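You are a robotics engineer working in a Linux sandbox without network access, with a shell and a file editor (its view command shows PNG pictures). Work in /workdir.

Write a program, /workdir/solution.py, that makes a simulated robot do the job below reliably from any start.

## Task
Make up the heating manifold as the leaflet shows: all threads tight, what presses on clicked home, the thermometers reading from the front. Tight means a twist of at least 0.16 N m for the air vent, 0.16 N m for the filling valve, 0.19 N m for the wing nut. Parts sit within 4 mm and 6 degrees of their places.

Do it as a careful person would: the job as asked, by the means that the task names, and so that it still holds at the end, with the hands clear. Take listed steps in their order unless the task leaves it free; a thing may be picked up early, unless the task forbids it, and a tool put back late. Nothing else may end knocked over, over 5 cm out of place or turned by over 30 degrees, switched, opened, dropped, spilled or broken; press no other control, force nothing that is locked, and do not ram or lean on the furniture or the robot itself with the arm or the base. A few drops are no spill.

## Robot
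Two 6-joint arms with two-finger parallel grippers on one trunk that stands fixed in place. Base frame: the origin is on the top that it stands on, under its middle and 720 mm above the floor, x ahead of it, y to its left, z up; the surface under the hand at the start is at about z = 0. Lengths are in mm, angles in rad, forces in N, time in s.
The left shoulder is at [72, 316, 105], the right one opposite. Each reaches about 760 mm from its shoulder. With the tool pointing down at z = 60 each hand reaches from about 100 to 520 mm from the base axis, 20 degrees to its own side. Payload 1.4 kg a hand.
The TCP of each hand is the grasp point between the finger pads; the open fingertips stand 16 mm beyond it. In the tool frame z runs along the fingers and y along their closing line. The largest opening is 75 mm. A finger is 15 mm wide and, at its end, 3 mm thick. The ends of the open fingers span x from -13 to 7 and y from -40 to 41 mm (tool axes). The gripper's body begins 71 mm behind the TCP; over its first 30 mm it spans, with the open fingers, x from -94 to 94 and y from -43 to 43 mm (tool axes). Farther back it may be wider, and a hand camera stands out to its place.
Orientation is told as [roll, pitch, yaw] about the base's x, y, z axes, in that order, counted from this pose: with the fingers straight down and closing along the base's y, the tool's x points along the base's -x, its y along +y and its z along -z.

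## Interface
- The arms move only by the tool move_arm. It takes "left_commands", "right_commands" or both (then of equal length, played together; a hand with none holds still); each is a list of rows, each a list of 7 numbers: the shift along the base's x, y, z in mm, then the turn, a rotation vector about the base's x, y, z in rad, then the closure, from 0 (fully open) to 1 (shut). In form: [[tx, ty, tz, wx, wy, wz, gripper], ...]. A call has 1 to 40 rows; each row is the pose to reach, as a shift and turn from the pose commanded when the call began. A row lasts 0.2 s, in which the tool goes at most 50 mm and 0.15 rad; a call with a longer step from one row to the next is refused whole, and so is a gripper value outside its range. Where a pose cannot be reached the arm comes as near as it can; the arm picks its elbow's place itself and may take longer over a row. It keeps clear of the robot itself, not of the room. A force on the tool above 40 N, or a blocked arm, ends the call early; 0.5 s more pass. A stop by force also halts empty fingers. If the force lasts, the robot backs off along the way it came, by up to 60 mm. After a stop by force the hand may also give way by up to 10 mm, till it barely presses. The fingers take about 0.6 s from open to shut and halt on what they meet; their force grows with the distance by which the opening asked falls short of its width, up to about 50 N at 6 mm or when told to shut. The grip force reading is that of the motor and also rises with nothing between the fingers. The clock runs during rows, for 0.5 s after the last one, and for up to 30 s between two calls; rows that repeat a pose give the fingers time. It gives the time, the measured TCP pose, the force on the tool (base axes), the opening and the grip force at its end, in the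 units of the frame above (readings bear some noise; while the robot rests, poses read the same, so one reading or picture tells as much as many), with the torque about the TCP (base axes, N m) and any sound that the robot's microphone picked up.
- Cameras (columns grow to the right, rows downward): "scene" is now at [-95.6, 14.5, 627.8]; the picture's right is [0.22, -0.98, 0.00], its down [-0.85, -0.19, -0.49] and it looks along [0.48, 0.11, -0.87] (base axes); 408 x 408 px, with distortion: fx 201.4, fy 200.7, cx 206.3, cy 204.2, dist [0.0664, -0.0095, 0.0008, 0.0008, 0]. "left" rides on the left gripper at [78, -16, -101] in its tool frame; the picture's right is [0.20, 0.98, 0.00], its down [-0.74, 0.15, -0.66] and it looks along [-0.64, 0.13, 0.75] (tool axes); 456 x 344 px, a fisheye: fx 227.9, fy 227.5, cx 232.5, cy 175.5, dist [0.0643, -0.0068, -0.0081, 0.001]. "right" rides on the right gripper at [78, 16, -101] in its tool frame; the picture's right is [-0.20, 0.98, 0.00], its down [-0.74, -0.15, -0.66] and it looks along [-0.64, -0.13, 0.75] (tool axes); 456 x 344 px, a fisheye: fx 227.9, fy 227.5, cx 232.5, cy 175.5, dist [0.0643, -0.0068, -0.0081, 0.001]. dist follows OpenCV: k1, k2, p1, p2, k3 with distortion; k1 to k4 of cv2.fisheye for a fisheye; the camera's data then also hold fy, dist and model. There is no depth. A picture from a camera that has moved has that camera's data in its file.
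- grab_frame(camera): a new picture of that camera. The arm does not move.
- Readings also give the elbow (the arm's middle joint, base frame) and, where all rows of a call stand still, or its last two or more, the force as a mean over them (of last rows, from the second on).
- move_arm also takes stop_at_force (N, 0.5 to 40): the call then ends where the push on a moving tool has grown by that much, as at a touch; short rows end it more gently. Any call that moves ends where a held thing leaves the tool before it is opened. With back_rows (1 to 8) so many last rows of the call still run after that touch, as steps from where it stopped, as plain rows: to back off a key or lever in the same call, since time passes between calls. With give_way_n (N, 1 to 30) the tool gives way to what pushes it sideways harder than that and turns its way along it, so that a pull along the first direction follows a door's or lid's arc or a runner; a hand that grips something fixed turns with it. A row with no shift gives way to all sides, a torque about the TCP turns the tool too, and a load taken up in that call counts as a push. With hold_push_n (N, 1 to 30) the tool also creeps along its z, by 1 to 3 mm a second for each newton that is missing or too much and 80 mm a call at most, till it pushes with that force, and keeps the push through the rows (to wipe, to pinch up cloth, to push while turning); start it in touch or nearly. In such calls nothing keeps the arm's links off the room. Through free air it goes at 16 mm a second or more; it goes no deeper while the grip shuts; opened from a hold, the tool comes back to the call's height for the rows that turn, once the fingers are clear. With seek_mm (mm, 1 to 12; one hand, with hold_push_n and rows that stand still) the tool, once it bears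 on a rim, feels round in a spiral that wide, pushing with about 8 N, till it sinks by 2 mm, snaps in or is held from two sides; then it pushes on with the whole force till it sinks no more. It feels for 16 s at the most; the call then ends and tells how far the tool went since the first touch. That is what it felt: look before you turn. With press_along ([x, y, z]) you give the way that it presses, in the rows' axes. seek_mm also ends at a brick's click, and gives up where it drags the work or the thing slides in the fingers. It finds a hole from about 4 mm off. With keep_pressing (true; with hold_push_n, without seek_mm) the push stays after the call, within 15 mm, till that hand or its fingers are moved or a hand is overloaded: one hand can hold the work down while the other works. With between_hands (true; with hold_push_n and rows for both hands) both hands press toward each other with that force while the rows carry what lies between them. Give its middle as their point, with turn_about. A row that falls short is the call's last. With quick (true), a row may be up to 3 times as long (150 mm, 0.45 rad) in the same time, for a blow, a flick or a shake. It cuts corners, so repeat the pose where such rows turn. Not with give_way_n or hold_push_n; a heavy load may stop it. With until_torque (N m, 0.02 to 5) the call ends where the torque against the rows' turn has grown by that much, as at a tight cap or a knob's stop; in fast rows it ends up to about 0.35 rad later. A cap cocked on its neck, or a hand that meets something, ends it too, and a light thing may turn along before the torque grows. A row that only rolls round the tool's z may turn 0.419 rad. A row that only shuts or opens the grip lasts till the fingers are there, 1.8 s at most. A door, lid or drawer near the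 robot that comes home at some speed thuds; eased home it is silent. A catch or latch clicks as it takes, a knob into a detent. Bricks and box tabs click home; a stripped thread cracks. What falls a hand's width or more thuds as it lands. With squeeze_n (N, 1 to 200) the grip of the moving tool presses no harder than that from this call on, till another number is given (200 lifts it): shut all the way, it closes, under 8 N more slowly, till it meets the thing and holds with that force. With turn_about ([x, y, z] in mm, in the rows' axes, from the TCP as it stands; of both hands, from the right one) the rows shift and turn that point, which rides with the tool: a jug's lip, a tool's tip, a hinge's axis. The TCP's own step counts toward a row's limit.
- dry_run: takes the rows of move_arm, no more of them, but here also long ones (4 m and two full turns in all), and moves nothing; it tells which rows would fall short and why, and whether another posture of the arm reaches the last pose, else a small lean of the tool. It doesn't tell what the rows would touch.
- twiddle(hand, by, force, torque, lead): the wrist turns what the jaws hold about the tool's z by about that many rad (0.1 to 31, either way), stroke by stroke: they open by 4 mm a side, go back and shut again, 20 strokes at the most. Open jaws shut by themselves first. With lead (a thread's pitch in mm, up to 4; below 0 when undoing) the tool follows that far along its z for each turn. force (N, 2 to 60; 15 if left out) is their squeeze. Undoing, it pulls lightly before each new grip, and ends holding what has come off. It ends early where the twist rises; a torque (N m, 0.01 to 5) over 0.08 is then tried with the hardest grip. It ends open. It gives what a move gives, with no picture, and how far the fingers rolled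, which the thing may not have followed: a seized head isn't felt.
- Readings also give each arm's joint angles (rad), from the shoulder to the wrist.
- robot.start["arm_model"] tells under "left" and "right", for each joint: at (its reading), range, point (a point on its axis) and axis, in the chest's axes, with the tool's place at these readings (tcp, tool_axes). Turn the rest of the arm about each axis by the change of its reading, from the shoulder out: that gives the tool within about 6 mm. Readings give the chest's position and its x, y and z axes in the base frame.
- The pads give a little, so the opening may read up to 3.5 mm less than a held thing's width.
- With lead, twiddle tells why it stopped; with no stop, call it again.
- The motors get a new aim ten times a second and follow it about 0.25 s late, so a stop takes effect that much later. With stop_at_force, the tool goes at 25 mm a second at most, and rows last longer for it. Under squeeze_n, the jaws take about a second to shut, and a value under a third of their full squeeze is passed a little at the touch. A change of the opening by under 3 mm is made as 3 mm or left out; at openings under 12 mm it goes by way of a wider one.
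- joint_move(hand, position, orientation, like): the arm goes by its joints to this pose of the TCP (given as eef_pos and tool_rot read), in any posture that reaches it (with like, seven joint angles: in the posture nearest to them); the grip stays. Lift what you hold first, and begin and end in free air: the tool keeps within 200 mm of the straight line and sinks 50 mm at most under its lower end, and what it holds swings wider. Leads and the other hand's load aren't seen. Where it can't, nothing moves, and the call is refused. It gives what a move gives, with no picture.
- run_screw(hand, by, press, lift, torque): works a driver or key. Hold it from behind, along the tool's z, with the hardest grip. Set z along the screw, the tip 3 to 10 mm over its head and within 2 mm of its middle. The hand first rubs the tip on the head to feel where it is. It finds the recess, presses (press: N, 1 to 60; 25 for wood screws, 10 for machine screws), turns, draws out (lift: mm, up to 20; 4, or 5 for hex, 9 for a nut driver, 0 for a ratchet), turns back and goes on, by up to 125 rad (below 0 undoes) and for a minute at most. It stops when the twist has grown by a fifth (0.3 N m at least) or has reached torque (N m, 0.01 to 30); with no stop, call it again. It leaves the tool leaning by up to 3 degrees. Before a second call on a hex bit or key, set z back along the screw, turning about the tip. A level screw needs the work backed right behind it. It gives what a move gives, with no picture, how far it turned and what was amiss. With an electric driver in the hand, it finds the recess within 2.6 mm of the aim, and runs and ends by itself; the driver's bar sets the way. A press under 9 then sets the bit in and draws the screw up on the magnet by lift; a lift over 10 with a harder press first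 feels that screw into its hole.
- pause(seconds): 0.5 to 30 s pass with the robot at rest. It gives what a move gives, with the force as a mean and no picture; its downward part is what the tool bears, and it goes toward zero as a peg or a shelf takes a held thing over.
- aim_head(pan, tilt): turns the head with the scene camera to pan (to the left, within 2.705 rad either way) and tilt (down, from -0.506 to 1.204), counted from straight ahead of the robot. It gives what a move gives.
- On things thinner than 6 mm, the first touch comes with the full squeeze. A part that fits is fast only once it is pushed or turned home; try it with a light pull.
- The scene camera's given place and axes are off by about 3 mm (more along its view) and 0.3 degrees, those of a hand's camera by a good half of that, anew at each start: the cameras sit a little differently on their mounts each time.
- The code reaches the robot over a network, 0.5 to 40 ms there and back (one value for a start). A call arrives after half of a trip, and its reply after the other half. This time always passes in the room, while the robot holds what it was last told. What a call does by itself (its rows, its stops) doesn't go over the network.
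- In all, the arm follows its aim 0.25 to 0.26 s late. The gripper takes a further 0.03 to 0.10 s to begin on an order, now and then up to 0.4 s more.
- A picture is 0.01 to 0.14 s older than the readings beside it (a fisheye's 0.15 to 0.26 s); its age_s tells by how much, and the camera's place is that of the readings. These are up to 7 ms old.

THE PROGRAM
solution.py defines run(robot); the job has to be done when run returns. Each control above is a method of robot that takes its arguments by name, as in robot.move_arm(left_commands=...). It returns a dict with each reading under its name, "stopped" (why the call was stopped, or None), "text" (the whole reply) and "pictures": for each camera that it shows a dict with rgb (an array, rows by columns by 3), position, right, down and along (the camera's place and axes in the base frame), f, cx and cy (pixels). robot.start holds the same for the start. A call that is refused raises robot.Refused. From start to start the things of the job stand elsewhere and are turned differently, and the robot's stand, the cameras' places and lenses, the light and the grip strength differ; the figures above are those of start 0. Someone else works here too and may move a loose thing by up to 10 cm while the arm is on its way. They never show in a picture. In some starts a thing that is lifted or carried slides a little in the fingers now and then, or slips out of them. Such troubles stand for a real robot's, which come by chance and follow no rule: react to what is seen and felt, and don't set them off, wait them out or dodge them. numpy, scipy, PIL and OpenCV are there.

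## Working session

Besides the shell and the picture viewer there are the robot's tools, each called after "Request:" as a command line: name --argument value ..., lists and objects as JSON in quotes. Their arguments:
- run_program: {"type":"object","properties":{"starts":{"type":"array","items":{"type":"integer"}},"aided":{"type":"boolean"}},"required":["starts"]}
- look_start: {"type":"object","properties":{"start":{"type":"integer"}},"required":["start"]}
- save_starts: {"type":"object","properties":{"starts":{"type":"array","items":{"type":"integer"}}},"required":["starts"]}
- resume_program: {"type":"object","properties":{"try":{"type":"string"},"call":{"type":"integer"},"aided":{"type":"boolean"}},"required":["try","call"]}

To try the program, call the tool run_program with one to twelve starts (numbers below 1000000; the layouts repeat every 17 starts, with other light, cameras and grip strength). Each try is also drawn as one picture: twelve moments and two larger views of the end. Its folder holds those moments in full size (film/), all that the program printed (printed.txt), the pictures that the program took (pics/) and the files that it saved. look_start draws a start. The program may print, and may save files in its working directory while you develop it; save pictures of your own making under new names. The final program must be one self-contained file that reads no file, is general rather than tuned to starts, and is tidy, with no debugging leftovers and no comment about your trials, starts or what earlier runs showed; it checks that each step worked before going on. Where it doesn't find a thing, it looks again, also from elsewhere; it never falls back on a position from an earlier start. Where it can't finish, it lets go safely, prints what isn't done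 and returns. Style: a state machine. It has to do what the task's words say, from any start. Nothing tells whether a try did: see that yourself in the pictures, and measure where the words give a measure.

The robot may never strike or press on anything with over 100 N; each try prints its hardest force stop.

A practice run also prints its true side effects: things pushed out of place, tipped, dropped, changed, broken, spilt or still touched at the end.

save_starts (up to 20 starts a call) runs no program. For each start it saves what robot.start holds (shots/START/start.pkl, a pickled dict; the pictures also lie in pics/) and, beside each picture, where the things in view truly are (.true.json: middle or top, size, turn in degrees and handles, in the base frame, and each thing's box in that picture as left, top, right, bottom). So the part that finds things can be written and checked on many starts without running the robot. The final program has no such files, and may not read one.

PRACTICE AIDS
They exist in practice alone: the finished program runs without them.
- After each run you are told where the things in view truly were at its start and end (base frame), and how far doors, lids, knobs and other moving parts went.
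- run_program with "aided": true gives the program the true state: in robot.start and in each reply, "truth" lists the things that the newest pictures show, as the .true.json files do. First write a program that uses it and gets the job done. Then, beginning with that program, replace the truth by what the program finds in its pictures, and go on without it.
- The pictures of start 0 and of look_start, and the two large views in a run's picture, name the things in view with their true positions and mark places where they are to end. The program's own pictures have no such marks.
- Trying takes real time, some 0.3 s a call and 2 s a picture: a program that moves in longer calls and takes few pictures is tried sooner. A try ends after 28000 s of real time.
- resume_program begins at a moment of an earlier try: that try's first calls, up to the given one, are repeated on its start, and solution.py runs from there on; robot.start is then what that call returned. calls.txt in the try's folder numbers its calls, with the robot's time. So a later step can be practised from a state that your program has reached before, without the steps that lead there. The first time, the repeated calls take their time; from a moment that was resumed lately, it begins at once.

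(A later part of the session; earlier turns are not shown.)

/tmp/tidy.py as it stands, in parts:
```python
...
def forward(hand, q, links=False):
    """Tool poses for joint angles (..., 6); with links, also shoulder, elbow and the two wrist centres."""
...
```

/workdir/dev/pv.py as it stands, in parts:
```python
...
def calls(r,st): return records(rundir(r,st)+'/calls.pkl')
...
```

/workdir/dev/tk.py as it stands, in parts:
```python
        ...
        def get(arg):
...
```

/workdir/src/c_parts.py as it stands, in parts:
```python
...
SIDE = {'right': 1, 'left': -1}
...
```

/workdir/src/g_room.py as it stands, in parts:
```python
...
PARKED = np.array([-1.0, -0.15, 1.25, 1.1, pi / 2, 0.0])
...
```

```bash
cd /workdir && cat src/k_join.py && cat src/e_kin.py && sed -n 62,76p src/h_plan.py
```

```text
# -------------------------------------------------------------------------------------- joining parts

STROKE = np.array([spin(EZ, -0.1 * k) for k in range(45)])
STRAINED, TIGHT = 0.36, 0.6
SPOTS = np.array(list(itertools.product(np.arange(-4, 4.1, 0.4), repeat=2)))


def upright(T):
    return shift(*T[:3, 3]) @ spin(EZ, heading(T[:3, 0]))


class Joining(Handling):
    """Fitting parts to the manifold."""

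    def __init__(self, robot):
        super().__init__(robot)
        self.built = None, None

    def manifold(self):
        """The shape of the plate with all that sits on it."""
        plate, mounted = self.room.plate, self.room.mounted()
        key = [part.pose.tobytes() for part in mounted]
        if key != self.built[0]:
            self.built = key, Shape([solid for body in [plate] + mounted
                                     for solid in moved(body.shape.solids, inverse(plate.pose) @ body.pose)], 4)
        return self.built[1]

    def shift_manifold(self, T):
        """Takes note that the plate lies at T."""
        step = shift(z=-T[2, 3]) @ upright(T) @ inverse(self.room.plate.pose)
        log('   SHIFT', difference(step @ self.room.plate.pose, self.room.plate.pose))
        for body in [self.room.plate] + self.room.mounted():
            body.pose = step @ body.pose

    def find_manifold(self):
        """Looks with the head's camera whether the plate has been moved."""
        for arm in self.arms:
            self.park(arm)
        covered = any(part.kind.name == 'blue bar' for part in self.room.mounted())
        key = (-BAR_X, 140, BAR_Z + BLOCK_TOP) if covered else (-BAR_X, 60, PLATE_TOP)
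        found = self.find_fixture(self.head_sweep(0.0, []), self.manifold(), key, BLUE, [15, 15, 2, 0.005, 0.005, 0.1],
                                  (5, 3, 2, 1.5), 0.55)
        if found is not None and length(difference(found.pose, self.room.plate.pose) / np.repeat([8, 0.04], 3)) > 1:
            self.shift_manifold(found.pose)

    def sight_place(self, picture, place):
        """Where the picture shows this place, in the frame of the arm's readings; None if it can't be made out."""
        room, arm = self.room, picture.arm
        hand = picture.hand + ([] if arm.load is None else [(arm.load.shape, inverse(arm.mount) @ arm.held)])
        others = hand + in_camera(picture, [body for body in room.bodies(room.plate) if body.place is None])
        T = inverse(picture.pose) @ room.plate.pose
        starts = [T] + [T @ shift(*step) for step in np.vstack([np.eye(3), -np.eye(3)]) * 7]
        prior = information([5] * 3 + [0.015] * 3, lever=-T[:3, 3])
        fit = fit_widely(picture, self.manifold(), starts, prior, others, WIDE_SPANS, T, 0.7)
        off = difference(picture.pose @ fit.pose, room.plate.pose)
        log('   manifold sup', fit.support, 'n', fit.count, 'off', off)
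        if fit.support < 0.45 or fit.count < 60:
            return None
        if fit.support > 0.6 and fit.count > 150 and (length(off[:2]) > 6 or abs(off[5]) > 0.025):
            self.shift_manifold(picture.pose @ fit.pose)
        if place.base is None:
            return picture.pose @ fit.pose @ place.local
        bar = place.base.part
        T = fit.pose @ inverse(room.plate.pose) @ bar.pose
        around = hand + [(body.shape, T @ inverse(bar.pose) @ body.pose) for body in room.bodies(bar)]
        prior = information([1.5, 1.5, 0.4, 0.002, 0.01, 0.006], T[:3, :3])
        fit = fit_edges(picture, bar.shape, T, prior, around, spans=(4, 2.5, 2))
        log('   base sup', fit.support, 'n', fit.count, 'off', difference(inverse(T) @ fit.pose, np.eye(4)))
        return picture.pose @ (fit.pose if fit.support > 0.5 else T) @ place.local

    def sight_seat(self, arm, place, doubting=False):
        """Takes a picture and measures the load and its seat in it."""
        picture = arm.look()
        self.measure_hold(arm, picture, doubting)
        seen = self.sight_place(picture, place)
        if seen is None and place.seen is None:
            raise Unseen('the manifold cannot be made out')
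        place.seen = place.seen if seen is None else seen @ place.turn
        place.sight = unit((place.seen - picture.pose)[:3, 3] * (1, 1, 0))
        log('   SEEN', difference(arm.tool() @ arm.held, place.seen), 'h', self.above(arm, place), 'view', heading(place.sight))

    @staticmethod
    def offset(arm, place):
        return (arm.tool() @ arm.held - place.seen)[:3, 3]

    def above(self, arm, place):
        """How far the load is above its seat, if it is right over it; what is seen too far off is also seen too low."""
        return self.offset(arm, place) @ (EZ + 0.75 * place.sight)

    def lodged(self, arm, place):
        """Whether the load was last seen to have entered its seat, rather than resting on the rim."""
        kind, offset = place.kind, self.offset(arm, place)
        return (length(offset[:2]) < (5.5 if kind.weight > 1 else 9) and self.above(arm, place) < kind.lodged
                and offset[2] < kind.lodged + 2.7)

    def put_on(self, arm, place):
        """Brings the load over its seat and lowers it on; where it lands on the rim, it is rubbed in or aimed anew.

        Spots are counted along and across the line of sight. hope tells for each how likely the way in is there, and
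        drift how far from its aim the load lands. The rim's height tells how far the camera misjudges its distance.
        """
        kind, place.seen, place.turned = place.kind, None, 0.0
        place.turn = kind.turns[self.carry(arm, place.pose(self.room.plate) @ kind.turns, True, kind.entry + 22)]
        slack = np.array([0.5, 0.5, 2, 0.025, 0.025, 0.5 if len(kind.turns) > 2 else 0.012 if kind.dial else 0.008])
        hope, drift = (1 + (SPOTS ** 2).sum(1) / 6) ** -3, np.array([-kind.beyond, 0.0])

        def axes():
            return np.array([place.sight, np.cross(EZ, place.sight)])

        def over_rim():
            aside = (SPOTS[np.argmax(hope)] - drift) @ axes()
            return shift(*aside[:2], kind.entry - 1) @ place.seen @ inverse(arm.held)

        def enters():
            foot = arm.held[:3, 3]
            if kind.entry < 10.5 or arm.lower(place.seen[2, 3] + kind.entry - 9, foot) < 4:
                arm.lower(place.seen[2, 3] - 2, foot)
            log('  lowered', difference(arm.tool() @ arm.held, place.seen), 'F', arm.push)
            self.sight_seat(arm, place)
            return self.lodged(arm, place) or kind.joint == 'press' and arm.snapped()

        self.sight_seat(arm, place)
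        arm.approach(over_rim(), arm.held[:3, 3], slack, 9)
        for attempt in range(16 if kind.joint == 'screw' else 6):
            for look in range(3):
                self.sight_seat(arm, place, attempt % 3 == 2 and look == 0)
                start = arm.correction(over_rim(), arm.held[:3, 3], slack)[1]
                miss = arm.steer(over_rim(), arm.held[:3, 3], slack)
                log('  steered', miss, 'from', start, 'spot', SPOTS[np.argmax(hope)], 'drift', drift)
                if length(miss[:2]) < 1.2 and length(start[:2]) < 4:
                    break
            arm.heard = ''
            if enters():
                return
            offset = self.offset(arm, place)
            rim = offset[2] - kind.entry
            landing = axes() @ offset + (0.75 * rim * (abs(rim) < 4 and len(kind.rests) > 1), 0)
            drift = np.clip(drift + np.clip(landing - SPOTS[np.argmax(hope)], -2.5, 2.5) * max(0.35, 0.7 - 0.15 * attempt), -4, 4)
            hope = hope * (1 - 0.6 * np.exp(-((SPOTS - landing) ** 2).sum(1) / 1.1))
            if length(landing) < 5 and kind.joint != 'screw':
                turn = 0.015 * (len(kind.turns) < 3 and not kind.dial)
                arm.scrub(arm.held[:3, 3], 2.0 + 0.3 * attempt, turn, heading(-landing @ axes()))
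                if enters():
                    return
            arm.rise(max(kind.entry + 9 - self.offset(arm, place)[2], 6))
            arm.anchor()
        raise Trouble(f'the {kind.name} does not go onto its place')

    def press_home(self, arm, place):
        """Presses the load till it snaps. If it does not, it is to be put on anew, and then pressed a little harder."""
        if not arm.snapped():
            arm.bear_down(arm.held[:3, 3], min(27 + place.tries, 35))
            self.sight_seat(arm, place)
        if not arm.snapped():
            place.part.place = place.part = None
            place.tries += 1
            raise Trouble(f'the {place.kind.name} does not snap home')

    def strokes(self, arm, T, grips):
        """For a part at T and each grasp: the postures of a clockwise stroke, and how many of them can be reached."""
        q = arm.joints((T @ STROKE)[None] @ grips[:, None])
        smooth = np.abs(np.diff(q, axis=1, prepend=q[:, :1])).max(2) < 0.4
        return q, np.cumprod((leeway(q) > 0.06) & (q[..., 2] > 0.5) & smooth, 1).sum(1)

    def clear_part(self, arm, part, q, opening):
        """How many of these postures, from the first on, leave the hand clear of all but the part."""
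        return int(np.cumprod(self.room.clearance(arm, q, opening, part) > 1.5).sum())

    def stroke(self, arm, T, push, pace):
        """Turns the load, which stands at T, clockwise as far as the wrist goes, pace at a time, or till it is tight.

        Gives the angle, and whether it has come tight.
        """
        grip = inverse(T) @ arm.tool()
        (q,), (count,) = self.strokes(arm, T, grip[None])
        limit, point = 0.1 * (self.clear_part(arm, arm.load, q[:count], arm.width) - 1), apply(inverse(grip), 10 * EZ)
        angle, strained = 0.0, 0
        rec = []  # dev
        while angle < limit and strained < 4 and not (strained > 1 and arm.twist > TIGHT):
            end = min(limit, angle + (0.04 if strained else pace))
            tools = np.array([T @ spin(EZ, -a) @ grip for a in np.linspace(angle, end, math.ceil((end - angle) / 0.11) + 1)])
            q = arm.joints(tools)
            ways = np.tanh(np.diff(q, axis=0) / (0.04 * (end - angle) / (len(q) - 1)))
            arm.send([arm.aim_for(p, way) + arm.lead(p, -push * EZ, point) for p, way in zip(q[1:], ways)], rest=1)
            angle, lag = end, difference(arm.tool(), tools[-1])[5]
            strained = strained + 1 if arm.twist > STRAINED or lag > 0.06 else 0
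            rec.append('%d/%d' % (lag * 1000, arm.twist * 100))  # dev
        log('   stroke', angle, 'of', limit, 'lag/M', ' '.join(rec), 'w', arm.width, arm.heard)
        tight = strained > 3 or strained > 1 and arm.twist > TIGHT
        arm.send([arm.aim_for(arm.q, 0)], rest=2)
        return angle, tight

    def turning_grasps(self, arm, part, T):
        """The grasps in which the arm can turn a part that stands at T, each with a merit, the best first."""
        kind, found = part.kind, []
        usable = np.nonzero(~kind.loose & (kind.grasps[:, 2, 2] < -0.85))[0]
        q, count = self.strokes(arm, T, kind.grasps[usable])
        flaw = (30 * (1 + kind.grasps[usable, 2, 2]) + 14 * (kind.widths[usable] < kind.widths[0])
                + 8 * np.ptp(q[:, :25, :3], axis=1).sum(1))
        for k in np.argsort(flaw - np.minimum(count, 38) + 100 * (count < 5))[:16]:
            clear = self.clear_part(arm, part, q[k, :count[k]], kind.widths[usable[k]])
            if clear > 4:
                found.append((min(clear, 38) - flaw[k], usable[k]))
        return sorted(found, reverse=True)

    def turning_move(self, part):
        """The best way for either arm to take hold of a part that stands on its thread, or None."""
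        kind, moves = part.kind, []
        for arm in self.arms:
            for merit, number in self.turning_grasps(arm, part, part.pose):
                tool, width = part.pose @ kind.grasps[number], kind.widths[number]
                cost, _, opening = self.planner.best_tool(arm, [tool], [0], part, width, [22, 14], True)
                if cost < np.inf:
                    cost += failure_cost(part, arm, tool[None])[0] - merit / 4
                    moves.append(Move(arm, part, number, opening, None, cost))
        return min(moves, key=lambda move: move.cost, default=None)

    def way_back(self, arm, T, opening):
        """A good grasp of the load, which stands at T, and the path on which the open hand turns back to it.

        Gives None if there is none, or if the other arm would do far better.
        """
        part, old = arm.load, inverse(T) @ arm.tool()
        part.pose, grasps = T, self.turning_grasps(arm, part, T)
        move = self.turning_move(part) if grasps and grasps[0][0] < 14 and part.place.threaded else None
        if move is not None and move.arm is not arm and -4 * move.cost > grasps[0][0] + 12:
            return None
        for (merit, number), full in itertools.product(grasps, (0, 2 * pi)):
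            grip = part.kind.grasps[number]
            back = (heading(grip[:3, 1]) - heading(old[:3, 1])) % (2 * pi) - full
            rest = difference(spin(EZ, -back) @ grip, old)
            path = arm.near_joints(np.array([shift(z=min(8, 60 * t)) @ T @ spin(EZ, t * back) @ nudged(old, t * rest)
                                             for t in np.linspace(0, 1, 14)[1:]]))
            steady = leeway(path).min() > 0 and np.abs(np.diff(np.r_[[arm.q], path], axis=0)).max() < 0.6
            if (merit > grasps[0][0] - 10 and steady and abs(path[-1] - arm.joints(T @ grip)).max() < 0.15
                    and self.clear_part(arm, part, np.r_[path, [arm.joints(T @ grip)]], opening) > len(path)):
                return number, path
        return None

    def wind_back(self, arm, T):
        """Lets go of the load, which stands at T, turns the hand back and takes hold again; says whether it could."""
        part, kind = arm.load, arm.load.kind
        opening = min(kind.size[:2].max() + 24, OPEN)
        way = self.way_back(arm, T, opening)
        if way is None:
            log('   NO WAY BACK', kind.name)
            return False
        number, path = way
        arm.load, tool = None, T @ kind.grasps[number]
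        arm.grip(opening)
        arm.follow(path)
        arm.anchor()
        arm.steer(tool, PAD, GRASP_SLACK, 4)
        arm.lower(apply(tool, PAD)[2], PAD)
        arm.grip(0)
        log('   regrip tilt %.2f' % math.acos(-tool[2, 2]), difference(arm.tool(), tool), 'w', arm.width)
        if abs(arm.width - kind.widths[number] + 1) > 5:
            raise Trouble(f'the fingers did not close on the {kind.name} as they should')
        arm.load, arm.held = part, inverse(arm.tool()) @ T
        return True

    def screw_home(self, arm, place):
        """Turns the load, stroke by stroke, till it is tight or has to be taken anew; says whether it is tight."""
        def standing():
            T = upright(arm.tool() @ arm.held)
            return shift(*(place.seen - T)[:2, 3]) @ T

        first, tight = place.turned, False
        for _ in range(30):
            pace = 0.7 if self.above(arm, place) > 4 and place.threaded else 0.3 if place.kind.round else 0.2
            was_tight, (angle, tight) = tight, self.stroke(arm, standing(), 6 if place.turned < 6 else 2, pace)
            self.sight_seat(arm, place)
            if not (place.threaded or self.lodged(arm, place)):
                place.part.place = place.part = None
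                raise Trouble(f'the {place.kind.name} sits on the rim')
            place.turned += angle
            log('   turned', place.turned, 'above', self.above(arm, place), 'tight', tight)
            if tight and self.above(arm, place) < 3 + 2 * (was_tight and place.turned > 12):
                return True
            if place.turned > 70 or not self.wind_back(arm, standing()):
                break
        place.tries -= 0.9 * (first + 0.8 < place.turned < 50)
        return False

    def measure_seated(self, part, picture):
        """How a part that was left on the manifold lies, relative to its place; None if it isn't made out there."""
        room, place = self.room, part.place
        seen = self.sight_place(picture, place)
        seen = inverse(picture.pose) @ (place.seen if seen is None else seen @ place.turn)
        to_camera = seen @ inverse(place.pose(room.plate) @ place.turn)
        others = picture.hand + [(body.shape, to_camera @ body.pose) for body in room.bodies(part)]
        starts = [to_camera @ shift(z=z) @ part.pose for z in (0, 4, place.kind.entry)]
        fit = max((fit_widely(picture, part.shape, [T @ turn for T in starts], information([3, 3, 3, 0.05, 0.05, 0.05]), others,
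                              (8, 5, 3, 2, 2), favour=1.6) for turn in part.kind.mix_ups), key=lambda fit: fit.count)
        T = inverse(picture.pose @ seen) @ dial_upright(part, picture, picture.pose @ fit.pose)
        log('   seated', part.kind.name, 'sup', fit.support, 'n', fit.count, 'off', difference(place.turn @ T, place.turn))
        expected = length((fit.pose - starts[0])[:3, 3]) < 7
        return T if fit.support > (0.4 if expected else 0.6) and fit.count > 10 else None


# ----------------------------------------------------------------------------------------- kinematics

LOWEST = np.array([-2.583, -1.535, 0.30, -1.535, 0.035, -2.059])
HIGHEST = np.array([3.019, 2.059, 3.054, 1.535, 3.106, 2.059])
UPPER_ARM, FOREARM, CRANK = 264.0, math.hypot(245, 60), math.atan2(60, 245)
WRIST, TOOL, TOOL_OFFSET, CHEST = 74.0, 166.2, 44.0, 105.1


def arm_base(hand):
    return np.array([60.0, -300.0 * SIDE[hand], CHEST])


def forward(hand, q, links=False):
    """Tool poses for joint angles (..., 6); with links, also shoulder, elbow and the two wrist centres."""
    side, q = SIDE[hand], np.moveaxis(np.asarray(q, float), -1, 0)[..., None]
    radial = np.cos(q[0]) * EX + np.sin(side * q[0]) * EY
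    across = np.cos(q[0]) * EY - np.sin(side * q[0]) * EX

    def leaning(angle):
        return np.sin(angle) * radial + np.cos(angle) * EZ

    pitch, swing, roll = q[1] + q[2] + q[3], side * (pi / 2 - q[4]), side * q[5]
    shoulder = arm_base(hand) + 20 * radial
    elbow = shoulder + UPPER_ARM * leaning(q[1])
    knuckle = elbow + FOREARM * leaning(q[1] + q[2] - CRANK)
    wrist = knuckle + WRIST * leaning(pitch)
    z, x = np.cos(swing) * leaning(pitch) + np.sin(swing) * across, leaning(pitch + pi / 2)
    x = np.cos(roll) * x + np.sin(roll) * np.cross(z, x)
    T = np.zeros(z.shape[:-1] + (4, 4))
    T[..., :3, :] = np.stack([x, np.cross(z, x), z, wrist + TOOL * z + TOOL_OFFSET * x], -1)
    T[..., 3, 3] = 1
    return (T, np.stack([shoulder, elbow, knuckle, wrist], -2)) if links else T


def backward(hand, T):
    """Joint angles for tool poses (..., 4, 4); a pose out of reach gives an elbow angle beyond its range."""
    side, x, z = SIDE[hand], T[..., :3, 0], T[..., :3, 2]
    w = T[..., :3, 3] - TOOL * z - TOOL_OFFSET * x - arm_base(hand)
    turn = np.arctan2(w[..., 1], w[..., 0])
    c, s = np.cos(turn), np.sin(turn)
    swing = np.arcsin(np.clip(c * z[..., 1] - s * z[..., 0], -1, 1))
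    pitch = np.arctan2(c * z[..., 0] + s * z[..., 1], z[..., 2]) % (2 * pi)
    u, v = np.hypot(w[..., 0], w[..., 1]) - 20 - WRIST * np.sin(pitch), w[..., 2] - WRIST * np.cos(pitch)
    bend = np.arccos(np.clip((u * u + v * v - UPPER_ARM ** 2 - FOREARM ** 2) / (2 * UPPER_ARM * FOREARM), -1, 1))
    lift = np.arctan2(u, v) - np.arctan2(FOREARM * np.sin(bend), UPPER_ARM + FOREARM * np.cos(bend))
    x0 = np.stack([np.cos(pitch) * c, np.cos(pitch) * s, -np.sin(pitch)], -1)
    roll = np.arctan2((x * np.cross(z, x0)).sum(-1), (x * x0).sum(-1))
    return np.stack([side * turn, lift, bend + CRANK, pitch - lift - bend - CRANK, pi / 2 - side * swing, side * roll], -1)


def leeway(q):
    """How far the nearest joint is from the end of its range."""
    return np.minimum(q - LOWEST, HIGHEST - q).min(-1)


def refined(hand, q, T, spread):
    """The joint angles that best suit two rounded readings: the angles q, good to this spread, and the tool pose T."""
    scale = np.repeat([0.05, 0.0004], 3)
    J = jacobian(hand, q) / scale[:, None]
    return q + np.linalg.solve(J.T @ J + np.eye(6) / spread ** 2, J.T @ (difference(T, forward(hand, q)) / scale))


def jacobian(hand, q):
    """Shift of the TCP and turn of the tool for a unit step of each joint."""
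    T = forward(hand, q + np.vstack([np.zeros(6), np.eye(6) * 1e-5]))
    return np.array([difference(step, T[0]) for step in T[1:]]).T / 1e-5

def failure_cost(part, arm, tools):
    """How often the arm has failed to get hold of the part with its tool turned much like each of these."""
    return sum((3.0 * (np.linalg.norm(tools[:, :3, :3] - tool[:3, :3], axis=(1, 2)) < 0.5)
                for hand, tool in part.failures if hand == arm.hand), np.zeros(len(tools)))


def mount_cost(arm, kind, T):
    """Adds to posture_cost: pressing and turning need the wrist above the work, and turning needs it wound back."""
    cost = posture_cost(arm, T) + 1.5 * ramp(-arm.joints(T)[..., 2], -0.95, -0.5) ** 2
    if kind.joint != 'lay':
        wrist = TOOL * T[..., :2, 2] + (kind.joint == 'press') * TOOL_OFFSET * T[..., :2, 0]
        cost = cost + (np.linalg.norm(wrist, axis=-1) / 55) ** 4
    if kind.joint == 'screw':
        cost = cost + 0.4 * (SIDE[arm.hand] * arm.joints(T)[..., 5] - LOWEST[5])
```

```bash
cd /workdir && cat src/c_parts.py
```

```text
# ------------------------------------------------------------------------------ the parts and the hand
# A part's frame has its origin in the middle of its underside and z up, as it sits in the finished manifold.
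# The manifold's frame lies on the table between the two bars, with x away from the robot.

PLATE_TOP, RAIL_TOP, STUD_TOP = 4.0, 21.0, 81.0
BAR_X, STUD_Y, END_Y, UNIT_X = 55.0, 120.0, 160.0, 114.3
STUD_TIPS = np.array([(0, y, STUD_TOP) for y in (-STUD_Y, STUD_Y)])
CIRCUITS = (75.0, 25.0, -25.0, -75.0)
BAR_TOP, BLOCK_TOP, DIAL_TOP = 39.0, 42.0, 26.1
CLAMP_UNDER, CLAMP_TOP = 11.0, 17.0
BAR_Z = RAIL_TOP - 2.0
CLAMP_Z = BAR_Z + BAR_TOP - CLAMP_UNDER


def plate_solids():
    top = PLATE_TOP
    solids = [box(-90, 145, -150, 150, 0, top, GREY), box(30, 80, -100, 100, top, top + 0.1, RED),
              box(-80, -30, -100, 100, top, top + 0.1, BLUE)]
    for y in (-STUD_Y, STUD_Y):
        solids += [box(-84, 84, y - 10, y + 10, top, RAIL_TOP, DARK), barrel(4, RAIL_TOP, STUD_TOP, STEEL, y=y)]
        solids += [box(x - 3.5, x + 3.5, y - 10, y + 10, RAIL_TOP, 37.8, DARK) for x in (-78.4, -31.7, 31.7, 78.4)]
    for s in (-1, 1):
        solids += [box(UNIT_X + 22.8 * s, UNIT_X + 25.5 * s, -58.5, 58.5, top, 10.3, DARK),
                   box(UNIT_X - 22.8, UNIT_X + 22.8, 55.8 * s, 58.5 * s, top, 10.3, DARK)]
    return solids


def bar_solids(colour, spigot):
    solids = [prism(chamfered(18, 18, 5) + (0, 21), 1, -133, 133, STEEL)]
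    for s in (-1, 1):
        solids += [prism(chamfered(21, 21, 4.8) + (0, 21), 1, 133 * s, 181.7 * s, colour),
                   barrel(5.1, BLOCK_TOP, 51.7, BRASS, y=END_Y * s)]
    for y in CIRCUITS:
        solids += [barrel(spigot, BAR_TOP, 47.3, BRASS, y=y)]
        solids += moved([barrel(12.3, 18, 26, BRASS, sides=6), barrel(10.2, 26, 37.4, BRASS)],
                        shift(0, y, 21) @ spin(EY, -pi / 2))
    return solids + moved([barrel(14, 181.7, 200, BRASS, sides=6)], shift(z=21) @ spin(EX, -pi / 2))


def unit_solids():
    wall, top = (np.insert(chamfered(22 - e, 55 - e, 2), 2, z, 1) for e, z in ((0, 31.6), (1.1, 32.7)))
    return [prism(wall[:, :2], 2, 0, 31.6, WHITE), Solid(wall, top, WHITE), box(-8, 8, -40, 40, 32.7, 33, DARK)]


def clamp_solids():
    return [box(-78, 78, -10, 10, CLAMP_TOP - 0.4, CLAMP_TOP, GREY), barrel(5, CLAMP_TOP, CLAMP_TOP + 0.05, HOLE),
            box(-77.9, 77.9, -9.9, 9.9, CLAMP_UNDER, CLAMP_TOP - 0.4, ANY)] + [
            box(x - 1, x + 1, -9.9, 9.9, 0, CLAMP_UNDER, ANY) for x in (-76.9, 76.9)]


def open_clamp_solids():
    """The clamp as it shows when it doesn't stand on its legs."""
    return [box(-77, 77, -10, 10, CLAMP_UNDER, CLAMP_TOP, GREY), barrel(4.8, CLAMP_UNDER - 0.05, CLAMP_TOP + 0.05, HOLE)] + [
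            box(x - 1, x + 1, -10, 10, 0, CLAMP_UNDER, GREY) for x in (-76, 76)]


def nut_solids():
    wing = np.array([(7, 1.9), (16.2, 5.9), (21.9, 14.6), (20.5, 22.4), (14.2, 21.9), (7, 11)])
    return ([barrel(9, 0, 11.8, CHROME), barrel(4.35, -0.05, 11.85, CHROME)]
            + [prism(wing * (s, 1), 0, -1.9, 1.9, CHROME) for s in (-1, 1)])


def turned(colour, *profile):
    """A round body whose outline runs through these pairs of radius and height."""
    return [barrel(r0, z0, z1, colour, top=r1) for (r0, z0), (r1, z1) in zip(profile, profile[1:])]


def thermometer_solids(colour):
    return ([barrel(10, 0, 10.8, ANY)] + turned(colour, (20, 10.8), (20, 24.4), (18.5, 25.9))
            + [barrel(17.3, 25.9, DIAL_TOP, WHITE)])


def open_thermometer_solids(colour, sheen):
    """The thermometer as it shows when it doesn't stand on its socket, whose shiny side then has the colour sheen."""
    socket = [barrel(6.3, -0.05, 0, HOLE), barrel(13.3, 0, 1.2, STEEL), barrel(12.8, 1.2, 10.8, sheen)]
    return socket + thermometer_solids(colour)[1:]


METER = ([barrel(13.2, 0, 7, RED)] + turned(RED, (13.8, 7), (13.8, 16.4), (12, 18.3))
         + [barrel(7.8, 18.3, 53.7, ANY), barrel(8.3, 53.7, 55.9, RED)])
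ACTUATOR = ([barrel(17.8, 0, 9.7, GREY)] + turned(WHITE, (17.2, 9.7), (20, 12.4), (20, 42.8), (16.7, 46.1))
            + [barrel(10.5, 46.1, 49, BLUE)])
VALVE = [barrel(13.7, 0, 21.4, BRASS, sides=6), barrel(14.9, 23.6, 42.2, BLUE)]
VENT = ([barrel(13, 0, 12.4, BRASS, sides=6)] + turned(BRASS, (13.3, 12.4), (16.5, 15.6), (16.5, 47.1), (14.8, 48.8))
        + [barrel(4.7, 48.8, 57, DARK)])
LEAFLET = Shape(moved([box(0, 303, -211, 211, -3, 0, WHITE)], spin(EY, -pi / 3)), 6)


def grasp(point, azimuth, tilt, depth, roll=0.0):
    """The tool pose that has this point of a part between the pads, depth behind the fingertips."""
    return (shift(*point) @ spin(EZ, azimuth) @ pose(R=TOOL_DOWN) @ spin(EY, tilt) @ spin(EX, roll)
            @ shift(depth / 4 - 2, 0, depth - FINGERTIP))


class Kind:
    """One sort of part: its shape, how it can lie, where it can be held, and how it is joined.

    keys are points with a telling colour, patches its red and blue pieces. holds are (point, azimuth of the closing
    line, width, depth); the azimuth is None where the part is round. turns is the number of ways round that it may sit.
    heights are how far over its seat it rests on the rim, and how far at most once it has entered. leans are the tilts
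    of its axis in which it can lie, the steady one first, and topple is the tilt, in steps of GRASP_STEP, from which it
    just rights itself when it is stood up. margin is the least gap between the fingers and what stands out beside a
    hold, and beyond how much too far from the camera the held part is apt to be seen. askew lists the turns about the
    upright and the rolls with which a long part can still be taken. forms are this kind and its fallen ones.
    """

    def __init__(self, name, count, solids, keys, holds, joint, turns, heights, leans=(), topple=0.0, weight=0.6,
                 margin=0.0, beyond=0.0, askew=((0,), (-0.45, -0.3, -0.15, 0.15, 0.3, 0.45))):
        self.name, self.count, self.keys, self.joint, (self.entry, self.lodged) = name, count, keys, joint, heights
        self.shape, self.weight, self.beyond = Shape(solids, 1.5 if leans else 2.5), weight, beyond
        self.size, self.proper, self.forms = self.shape.high - self.shape.low, self, [self]
        self.middle = np.array([0, 0, self.size[2] / 2])
        self.skin = self.shape.skin(260)
        self.patches = [self.shape.skin(80, list(run)) for colour, run in
                        itertools.groupby(range(len(solids)), lambda k: solids[k].colour) if colour in (RED, BLUE)]
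        self.round = holds[0][1] is None
        self.turns = np.array([spin(EZ, 2 * pi * k / turns) for k in range(turns)])
        self.alike, self.dial = self.round and turns > 1, self.round and turns == 1
        self.mix_ups = [np.eye(4)] if self.round or turns == 2 else [np.eye(4), spin(EZ, pi)] if turns == 1 else self.turns[:12:2]
        self.rests = [np.eye(4)] + [self.turned_over(spin(EY, lean)) for lean in leans]
        self.leaning_costs = 4 * (np.arange(math.ceil(topple) + 1) / max(topple, 1)) ** 1.5
        self.hull = spread_out(np.vstack([self.shape.corners[::3], self.skin[0]]), 150, 7)
        self._list_grasps(holds, margin, *askew)

    def turned_over(self, turn):
        """The pose in which it touches the bench when it is turned about its middle."""
        T = turn @ shift(*-self.middle)
        return shift(z=-apply(T, self.shape.corners)[:, 2].min()) @ T

    def _list_grasps(self, holds, margin, skews, rolls):
        """Tool poses in the part's frame. Those that differ only by a turn of a round part share a family.

        A loose grasp takes a lying part from any side, or a long one askew; it is only good for fetching a far part.
        first is the first grasp of each family, steeper the family that is one step nearer to the part's axis.
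        """
        def clear(G, width):
            return self.shape.distance(apply(G, hand_balls('right', width + 5 + 2 * margin)[:, :3])).min() > margin

        lies = len(self.rests) > 1
        rows, steps, around, skin = [], 18 if lies else 8, np.arange(24) * pi / 12, self.shape.skin(2000)[0]
        for (point, azimuth, width, depth), k in itertools.product(holds, range(-steps, steps + 1)):
            family = len(rows)
            for a in around if azimuth is None else (azimuth, azimuth + pi):
                G = grasp(point, a, k * GRASP_STEP, depth)
                if self.round or clear(G, width):
                    rows.append((G, width, family if self.alike else len(rows), False))
        point, azimuth, _, depth = holds[0]
        if lies:
            point, depth, azimuths, rolls = apply(self.rests[-1], self.middle), 6, around, (0, -0.15, 0.15)
        else:
            azimuths = () if self.round else np.add.outer((azimuth, azimuth + pi), skews).ravel()
        for a, tilt, roll in itertools.product(azimuths, 0.855 * np.sin(np.linspace(-1.4, 1.4, 15)), rolls):
            G = inverse(self.rests[-1]) @ grasp(point, a, tilt, depth, roll)
            p = apply(inverse(G), skin)
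            width = 2 * math.ceil(np.abs(p[(np.abs(p[:, 0]) < (30 if lies else 7)) & (p[:, 2] < FINGERTIP + 2), 1]).max() - 0.3)
            lift = max(0.0, 1 - apply(self.rests[-1] @ G, hand_balls('right', width + 16)[:8, :3])[:, 2].min())
            if width < OPEN - 14 and lift < 4 and (lies or clear(G, width)):
                rows.append((inverse(self.rests[-1]) @ shift(z=lift) @ self.rests[-1] @ G, width, len(rows), True))
        self.grasps, self.widths, family, self.loose = (np.array(column) for column in zip(*rows))
        _, self.first, self.family = np.unique(family, return_index=True, return_inverse=True)
        self.steeper = np.arange(len(self.first))
        if lies:
            firm = np.nonzero(~self.loose[self.first])[0]
            axes = self.grasps[self.first[firm], :3, :3]
            tilted = axes @ np.array([rotation(EY * -np.sign(round(R[2, 0], 6)) * GRASP_STEP) for R in axes])
            self.steeper[firm] = firm[np.linalg.norm(tilted[:, None] - axes, axis=(2, 3)).argmin(1)]

    def levelled(self, T):
        """The same pose, but for a turn about the part's own axis that can't be seen."""
        if abs(T[2, 2]) > 0.7 or not (self.round or T[2, 0] > 0):
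            return T
        return T @ spin(EZ, math.atan2(-T[2, 1], -T[2, 0]) if self.round else pi)


class Fallen(Kind):
    """A part of the proper kind that has fallen over by this turn, so that it can't be fitted. z is up as it lies.

    It is set right by tipping it about a level axis, in one or more goes. The first of the angles is that in which it
    then comes to rest, the outcome; it may be let go at any of them. tips are its poses then, as seen from the outcome.
    """

    def __init__(self, proper, how, solids, turn, keys, holds, turns, axis, angles):
        corners = Shape(moved(solids, turn)).corners
        T = shift(*-(corners.min(0) + corners.max(0) * (1, 1, 0)) * (0.5, 0.5, 1)) @ turn
        super().__init__(f'{proper.name} {how}', proper.count, moved(solids, T), keys, holds, 'lay', turns, (0, 0),
                         weight=proper.weight)
        self.proper, self.forms = proper, proper.forms
        self.forms.append(self)
        self.outcome, self.tips = self.turned_over(spin(axis, angles[0])), []
        for angle in angles:
            T = self.turned_over(spin(axis, angle))
            pivot = self.shape.corners[np.argmin(apply(T, self.shape.corners)[:, 2])]
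            self.tips.append(inverse(self.outcome) @ shift(*apply(self.outcome - T, pivot)[:2]) @ T)


SIDE = {'right': 1, 'left': -1}
OPEN = 75.0
FINGERTIP, GRASP_STEP = 15.0, pi / 24
FINGER = ((14.2, -3.2, 7.1, -0.3, 2.7), (7.5, -11.8, 6.7, 0.0, 4.0), (-11.1, -28.6, 6.7, 0.9, 6.3),
          (-44.2, -56.1, 7.2, 2.4, 17.8), (-68.0, -85.0, 10.0, 3.0, 23.0))
TOOL_DOWN = np.diag([-1.0, 1.0, -1.0])
CAMERA = np.array([86.0, 17.0, -110.0])


def finger_rings(opening, s):
    """Cross-sections of a finger; FINGER lists height, back, front, inner face and thickness of each."""
    return np.array([[(back, s * (opening / 2 + inner + t * thick), z), (front, s * (opening / 2 + inner + u * thick), z)][k]
                     for z, back, front, inner, thick in FINGER
                     for k, t, u in ((0, 0, 0), (1, 0, 0), (1, 0, 1), (0, 0.8, 0))]).reshape(-1, 4, 3)


@functools.lru_cache(None)
def hand_shape(opening):
    solids = [box(-94, 16, -46, 46, -95, -68, HAND, edges=False), barrel(30, -170, -95, HAND, x=-44, edges=False)]
    for s in (-1, 1):
        rings = finger_rings(opening, s)
        solids += [Solid(rings[k], rings[k + 1], HAND, edges=k < 3) for k in range(len(rings) - 1)]
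    return Shape(solids)


@functools.lru_cache(None)
def hand_balls(hand, opening):
    """Balls (x, y, z, radius in the tool's frame) that stand for the hand in tests of clearance."""
    balls = []
    for s in (-1, 1):
        rings = finger_rings(opening, s)
        for level in (0, 1, 1.4, 1.8, 2.2, 2.6, 3, 3.5, 4):
            k = min(int(level), 3)
            a, b, c, d = rings[k] + (level - k) * (rings[k + 1] - rings[k])
            across = np.linspace(0, 1, 2 if level < 1 else 3 if level < 2 else 4)[:, None]
            balls += [(*p, 0) for p in [*(a + across * (b - a)), *(d + across * (c - d))] + [(a + d) / 2] * (level > 2)]
    balls += [(x, y, -81, r) for x, r in ((-91, 18), (-42, 12), (-2, 12)) for y in (r - 44, 0, 44 - r)]
    balls += [(-44, 0, z, 32) for z in (-115, -150)]
    lens = CAMERA * (1, SIDE[hand], 1)
    balls += [(*lens, 19)] + [(*(lens + t * ((-14, 0, -125) - lens)), 9) for t in (0.35, 0.65)]
    return np.array(balls)


def bar_kind(name, colour, spigot):
    return Kind(name, 1, bar_solids(colour, spigot), [((0, y, 21), colour) for y in (-157, 157)],
                [((0, 0, 27.5), pi / 2, 36, 8)], 'lay', 1, (18, 4.8), weight=6.8, margin=3.5)


def thermometer_kind(name, colour):
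    return Kind(name, 1, thermometer_solids(colour), [((0, 0, 26), WHITE)], [((0, 0, 19), None, 40, 8)],
                'press', 1, (10.8, 9.2))


KINDS = {kind.name: kind for kind in (
    bar_kind('red bar', RED, 7.5), bar_kind('blue bar', BLUE, 11.7),
    Kind('control unit', 1, unit_solids(), [((0, 0, 33), DARK)], [((0, 0, 22), pi / 2, 44, 10)],
         'press', 2, (6.3, 4.7), weight=2.2),
    Kind('clamp', 2, clamp_solids(), [((0, 0, 17), GREY)], [((0, 0, 15), 0, 20, 8)], 'lay', 2, (23.4, 6),
         askew=((-0.75, -0.5, -0.25, 0.25, 0.5, 0.75), (-0.1, 0, 0.1))),
    Kind('actuator', 4, ACTUATOR, [((0, 0, 27), WHITE)], [((0, 0, 28), None, 40, 9)], 'press', 24, (10, 5.8), [1.58], 3),
    thermometer_kind('red thermometer', RED), thermometer_kind('blue thermometer', BLUE),
    Kind('air vent', 1, VENT, [((0, 0, 30), BRASS)], [((0, 0, 31), None, 33, 9)],
         'screw', 24, (9.7, 4.3), [1.58], 1.5, beyond=1.1),
    Kind('filling valve', 1, VALVE, [((0, 0, 33), BLUE)], [((0, 0, 32), None, 30, 8)],
         'screw', 24, (9.9, 4.3), [pi / 2], 2, beyond=1.6),
    Kind('flow meter', 4, METER, [((0, 0, 9), RED)], [((0, 0, 12.5), None, 28, 7)],
         'press', 24, (9.3, 4.7), [1.71], 2, beyond=0.8),
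    Kind('wing nut', 2, nut_solids(), [((0, 0, 8), CHROME)], [((0, 0, 16.8), 0, 44, 5), ((0, 0, 7.5), pi / 2, 18, 5)],
         'screw', 24, (17.6, 12), [2.0, pi / 2], 4))}


def add_fallen_forms():
    over, on_side, quarter = spin(EY, pi), spin(EX, pi / 2), (pi / 2, 1.43, 1.3)
    clamp, solids = KINDS['clamp'], open_clamp_solids()
    Fallen(clamp, 'on its back', solids, over, [((0, 0, 6), GREY)], [((x, 0, 5), 0, 20, 4) for x in (-60, 60)], 2,
           EY, (pi, 2.3, 2.15, 2.0, 1.9))
    Fallen(clamp, 'on its side', solids, on_side, [((0, -5.5, 20), GREY)], [((0, -5.5, 15), 0, 6, 7)], 1, EX, (pi / 2, 0.6))
    box_, solids = KINDS['control unit'], unit_solids()
    for how, turn, height, width, holds_turns, angles in (('on its back', over, 33, 44, 2, (pi / 2, 1.45)),
                                                           ('on its side', spin(EY, pi / 2), 44, 33, 1, (pi / 2, 1.45))):
        Fallen(box_, how, solids, turn, [((0, 0, height), WHITE)], [((0, y, height - 12), pi / 2, width, 10) for y in (-35, 35)],
               holds_turns, EX, angles)
    Fallen(box_, 'on end', solids, on_side, [((0, 0, 110), WHITE)], [((0, 0, 90), pi / 2, 44, 10)], 1, EX, (-pi / 2, -1.2, -0.8))
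    for name, colour in (('red thermometer', RED), ('blue thermometer', BLUE)):
        gauge, solids = KINDS[name], open_thermometer_solids(colour, STEEL)
        Fallen(gauge, 'on its face', open_thermometer_solids(colour, colour), over, [((x, 0, 15), colour) for x in (-16, 16)], [((0, 0, 10), None, 40, 6)], 24,
               EY, quarter)
        Fallen(gauge, 'on edge', solids, spin(EY, pi / 2), [((5, 0, 40), colour)], [((5, 0, 21), 0, 40, 8)], 1,
               EY, [-a for a in quarter])
        Fallen(gauge, 'leaning', solids, spin(EY, 1.01), [((-8, 0, 37.6), colour)], [((3, 0, 21), 0, 40, 8)], 1, EY, (-1.01, -0.8))
    for name, solids, keys, hold in (('actuator', ACTUATOR[:-1] + [barrel(10.5, 46.1, 49, ANY)], [((0, 0, 22), WHITE)], ((0, 0, 24), None, 40, 9)),
                                     ('filling valve', VALVE, [((0, 0, 33), BRASS)], ((0, 0, 13), None, 30, 7))):
        Fallen(KINDS[name], 'upside down', solids, over, keys, [hold], 24, EY, (pi / 2, 1.3, 1.05))


add_fallen_forms()
```

```bash
cd /workdir/dev && cat t124.py && cat st.sh && cat logger.py && ls ../runs | tail -40 && grep -n -i "lean\|leant" ../runs/019_start38/printed.txt | head; ls ../runs/019_start38
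```

```text
from pv import *
for r,sts in ((20,(52,53,54,56,57,60,61,62,63,64,65,66)),(21,(53,56,57,60,62,65))):
  for st in sts:
    out=[]
    for hand in SIDE:
        Q=np.array([np.delete(c[3][hand+'_joint angles'],2) for c in calls(r,st) if c[1]!='dry_run' and hand+'_joint angles' in c[3]])
        T,cen=forward(hand,Q,True);w=cen[:,2:].reshape(-1,3);k=w[:,0].argmin();j=np.abs(w[:,1]).argmax();e=cen[:,1];i=e[:,0].argmin()
        out.append('%s minx %s maxy %s elbow %s'%(hand[0],w[k].round(),w[j].round(),e[i].round()))
    print(r,st,' | '.join(out))
#!/bin/bash
# st.sh RUN ST 'from-regex' 'to-regex' : short story of a stretch of a run
f=$(printf "../runs/%03d_start%d/log.txt" $1 $2)
awk -v a="$3" -v z="$4" '$0~a{on=1} on&&$0~z{exit} on' $f | grep -E "PLAN|TROUBLE|grip |blocked|set down|LOST|seated|DONE|turned|CLEAR|SHIFT|remeasure ${K:-XX}|${X:-XXX}" | sed -E 's/ +/ /g; s/ off \[[^]]*\]//; s/ miss \[[^]]*\]//; s/loose False//; s/\(stopped in row.*left the tool.*/SLIP/; s/np.float64//g; s/(cost [0-9]+\.[0-9])[0-9]*/\1/; s/ hidden False//; s/array//g' | cut -c1-${W:-130}


# ---- development logging
import pickle, time, io, base64, zlib, traceback
np.set_printoptions(precision=3, suppress=True, linewidth=200)
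_LOG = open('log.txt', 'w'); _PICS = []; _T0 = time.time(); _ROB = {}
FORMS = {f.name: f for k in KINDS.values() for f in k.forms}
def _fmt(x):
    if isinstance(x, (list, tuple)) and len(x) and all(isinstance(v, (int, float)) for v in x): x = np.array(x, float)
    if isinstance(x, np.ndarray) and x.ndim == 1:
        if len(x) == 6 and np.abs(x[:3]).max() > 0.2: return '[%.1f %.1f %.1f|%.3f %.3f %.3f]' % tuple(x)
        return '[' + ' '.join('%.3g' % round(v, 3) for v in x) + ']'
    return '%.3g' % round(x, 3) if isinstance(x, float) else str(x)
def log(*a):
    _LOG.write('%4.0f %3d ' % (_ROB.get('t', 0), _ROB.get('n', 0)) + ' '.join(map(_fmt, a)) + '\n'); _LOG.flush()
class Spy:
    def __init__(s, r): s._r = r; s.start = r.start; s.Refused = r.Refused; s.f = open('calls.pkl', 'wb')
    def __getattr__(s, k):
        def call(**kw):
            o = getattr(s._r, k)(**kw); _ROB['n'] = _ROB.get('n', 0) + 1; _ROB['t'] = o.get('t', _ROB.get('t', 0))
            if k == 'grab_frame': _ROB['pic'] = o['pictures'][kw['camera']]
            else:
                pickle.dump((_ROB['n'], k, kw, {a: b for a, b in o.items() if a != 'pictures'}), s.f); s.f.flush()
                odd = [l for l in o['text'].split('\n') if l and not l.startswith(('t:', 'left_', 'right_', 'chest', 'head pan', 'left joints allow', 'right joints allow', 'every row', 'stops so far'))]
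                if odd and not (k == 'dry_run' and len(list(kw.values())[0]) == 1): log('    !', k, ' / '.join(odd)[:400])
            return o
        return call
_look = Arm.look; _PF = open('pics.pkl', 'wb')
def look(self):
    p = _look(self); d = dict(_ROB['pic']); d['rgb'] = cv2.imencode('.jpg', d['rgb'][..., ::-1], [cv2.IMWRITE_JPEG_QUALITY, 97, cv2.IMWRITE_JPEG_SAMPLING_FACTOR, cv2.IMWRITE_JPEG_SAMPLING_FACTOR_444])[1]
    pickle.dump(dict(n=_ROB['n'], data=d, pose=p.pose, mount=self.mount, width=self.width, hand=self.hand, q=self.slackened(), held=self.held, load=self.load and self.load.kind.name, state=_ROB['dump']() if 'dump' in _ROB else None), _PF); _PF.flush()
    return p
Arm.look = look
def dump(b):
    r = b.room
    return dict(plate=r.plate and r.plate.pose, leaflet=r.leaflet and r.leaflet.pose, parts=[(p.kind.name, p.pose, p.merit, p.place and p.place.label, any(p is a.load for a in b.arms)) for p in r.parts],
                arms=[(a.error, a.mount, a.sense, a.q) for a in b.arms], place=b.place and b.place.label)
def checkpoint(b):
    class P(pickle.Pickler):
        def persistent_id(s, o):
            if isinstance(o, type) and globals().get(o.__name__) is o: return ('g', o.__name__)
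            if isinstance(o, Kind): return ('k', o.name)
            if isinstance(o, Spy): return ('r', 0)
            if isinstance(o, Planner): return ('p', 0)
            if isinstance(o, Shape):
                if o is LEAFLET: return ('g', 'LEAFLET')
                for k in FORMS.values():
                    if k.shape is o: return ('s', k.name)
            if isinstance(o, np.ndarray) and o.ndim == 3 and o.size > 1e5: return ('z', o.shape)
    f = io.BytesIO(); P(f).dump((b, _ROB['n'])); open('ck_%04d.bin' % _ROB['n'], 'wb').write(zlib.compress(f.getvalue())); log('checkpoint', _ROB['n'])
def restore(robot, blob):
    class U(pickle.Unpickler):
        def persistent_load(s, i):
            t, v = i
            return globals()[v] if t == 'g' else FORMS[v] if t == 'k' else FORMS[v].shape if t == 's' else robot if t == 'r' else np.broadcast_to(np.float32(0), v) if t == 'z' else None
    b, _ROB['n'] = U(io.BytesIO(zlib.decompress(base64.b64decode(blob)))).load(); b.planner = Planner(b.room); _ROB['dump'] = lambda: dump(b)
    return b
CK = None
MOST_TIME = 7000
def SKIP(b): return ()
_choose, _survey = Job.choose, Job.survey
def survey(b):
    s = _survey(b); pickle.dump(dump(b), open('state.pkl', 'wb'))
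    log('SURVEYED', ' '.join('%s(%d,%d)%.2f' % (p.kind.name.split()[-1][:5], *p.middle[:2], p.merit) for p in b.room.parts))
    skip = SKIP(b); log('SKIP', skip); b.ck = -1
    for p in b.places:
        if any(w in p.label for w in skip): p.tries = 1000
    return s
def choose(b):
    n = sum(p.done for p in b.places)
    if n != getattr(b, 'ck', -1): b.ck = n; b.built = None, None; checkpoint(b)
    return _choose(b)
Job.choose, Job.survey = choose, survey
def run(robot):
    b = restore(Spy(robot), CK) if CK else Job(Spy(robot)); _ROB['dump'] = lambda: dump(b); state = b.choose if CK else None
    for _ in range(6):
        try: b.run(state); break
        except Exception:
            log('EXCEPTION', traceback.format_exc()); b.trouble = None; b.in_a_row += 2; state = b.recover
            if b.place: b.place.tries += 7
    log('END', [p.label for p in b.places if not p.done and p.tries < 1000], 'setbacks', b.setbacks, 'cpu', time.process_time(), 'rss', __import__('resource').getrusage(0).ru_maxrss // 1024)
018_start14
018_start15
018_start16
018_start17
018_start19
018_start21
018_start23
018_start24
018_start28
018_start9
019_start34
019_start35
019_start36
019_start37
019_start38
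019_start39
019_start41
019_start42
019_start43
019_start44
019_start46
019_start48
020_start52
020_start53
020_start54
020_start56
020_start57
020_start60
020_start61
020_start62
020_start63
020_start64
020_start65
020_start66
021_start53
021_start56
021_start57
021_start60
021_start62
021_start65
calls.pkl
calls.txt
ck_0204.bin
ck_0278.bin
ck_0307.bin
ck_0336.bin
ck_0363.bin
ck_0392.bin
ck_0712.bin
ck_1093.bin
ck_1126.bin
ck_1169.bin
ck_1267.bin
ck_1334.bin
ck_1428.bin
ck_1487.bin
ck_1568.bin
ck_1628.bin
ck_1663.bin
ck_1700.bin
ck_1868.bin
ck_2044.bin
film
film.png
log.txt
pics
pics.pkl
printed.txt
solution.py
state.pkl
```

```bash
cd /workdir/dev && cat > t125.py <<'E'
from pv import *
for r,st,a,b in ((19,38,2145,2165),):
    for c in calls(r,st):
        if c[1]!='dry_run' and a<=c[3].get('t',0)<=b:
            out=[]
            for hand in SIDE:
                if hand+'_joint angles' in c[3]:
                    q=np.delete(c[3][hand+'_joint angles'],2); T,cen=forward(hand,q,True)
                    if np.abs(q-PARKED).max()>0.2: out.append('%s q %s cen %s F %s'%(hand,q.round(2),cen[1:].round().tolist(),c[3][hand+'_force']))
            print(c[0],c[1],c[3]['t'],out)
E
python3 t125.py; grep -n "^21[4-6]" ../runs/019_start38/log.txt | cut -c1-220 | head -30; tail -5 ../runs/019_start38/printed.txt
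```

```text
1342 move_arm 2145.0 ['right q [ 0.6   0.3   2.25  1.31  1.67 -0.16] cen [[141.0, -245.0, 357.0], [295.0, -139.0, 188.0], [255.0, -167.0, 132.0]] F [0.7, 0.7, 0.7]']
1343 move_arm 2147.2 ['right q [ 0.59  0.3   2.25  1.27  1.67 -0.16] cen [[142.0, -246.0, 357.0], [297.0, -142.0, 188.0], [258.0, -168.0, 130.0]] F [0.1, 0.8, -0.4]']
1344 move_arm 2148.9 ['right q [ 0.59  0.3   2.25  1.26  1.67 -0.16] cen [[142.0, -245.0, 357.0], [297.0, -141.0, 187.0], [258.0, -167.0, 129.0]] F [0.1, -0.5, 0.2]']
1345 move_arm 2150.4 ['right q [ 0.59  0.3   2.25  1.26  1.67 -0.16] cen [[142.0, -245.0, 357.0], [297.0, -142.0, 187.0], [259.0, -168.0, 129.0]] F [-0.1, 0.0, -0.4]']
1346 move_arm 2152.0 ['right q [ 0.59  0.3   2.25  1.26  1.67 -0.16] cen [[141.0, -245.0, 357.0], [296.0, -141.0, 188.0], [258.0, -167.0, 130.0]] F [-0.2, 0.4, -0.2]']
1347 move_arm 2154.5 ['right q [ 0.59  0.32  2.23  1.29  1.67 -0.16] cen [[145.0, -243.0, 356.0], [299.0, -139.0, 186.0], [260.0, -165.0, 129.0]] F [-2.0, -1.0, 2.2]']
1348 move_arm 2158.0 ['right q [ 0.59  0.36  2.2   1.37  1.67 -0.16] cen [[154.0, -237.0, 352.0], [307.0, -133.0, 181.0], [264.0, -162.0, 128.0]] F [-1.2, -1.6, 5.0]']
1349 move_arm 2160.0 ['right q [ 0.59  0.3   2.15  1.46  1.67 -0.16] cen [[142.0, -245.0, 357.0], [309.0, -132.0, 205.0], [266.0, -161.0, 152.0]] F [0.6, -1.2, -0.9]']
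717:2140 1340    remeasure actuator q 0.918 first 0.918 hidden False n 98.8 moved [0.1 -0.1 1.0|0.002 -0.002 0.000]
718:2154 1347     ! move_arm the right forearm leant on something, up to 16 N
719:2158 1348     ! move_arm the right forearm leant on something, up to 25 N
720:2158 1348   blocked actuator above 21.1 F 4.84
721:2160 1349     ! move_arm the right forearm leant on something, up to 25 N
722:2160 1349 TROUBLE the hand does not get down to the actuator
723:2160 1349 STATE recover
724:2160 1349 STATE clear
725:2160 1349 STATE choose
726:2160 1349 PLAN actuator 1 [252 -614 20.3] merit 0.91 right cost 8.150751 final False tilt 0.795
727:2160 1349 STATE pick
done: red thermometer
done: blue thermometer
done: filling valve
done: air vent
the manifold is made up
```

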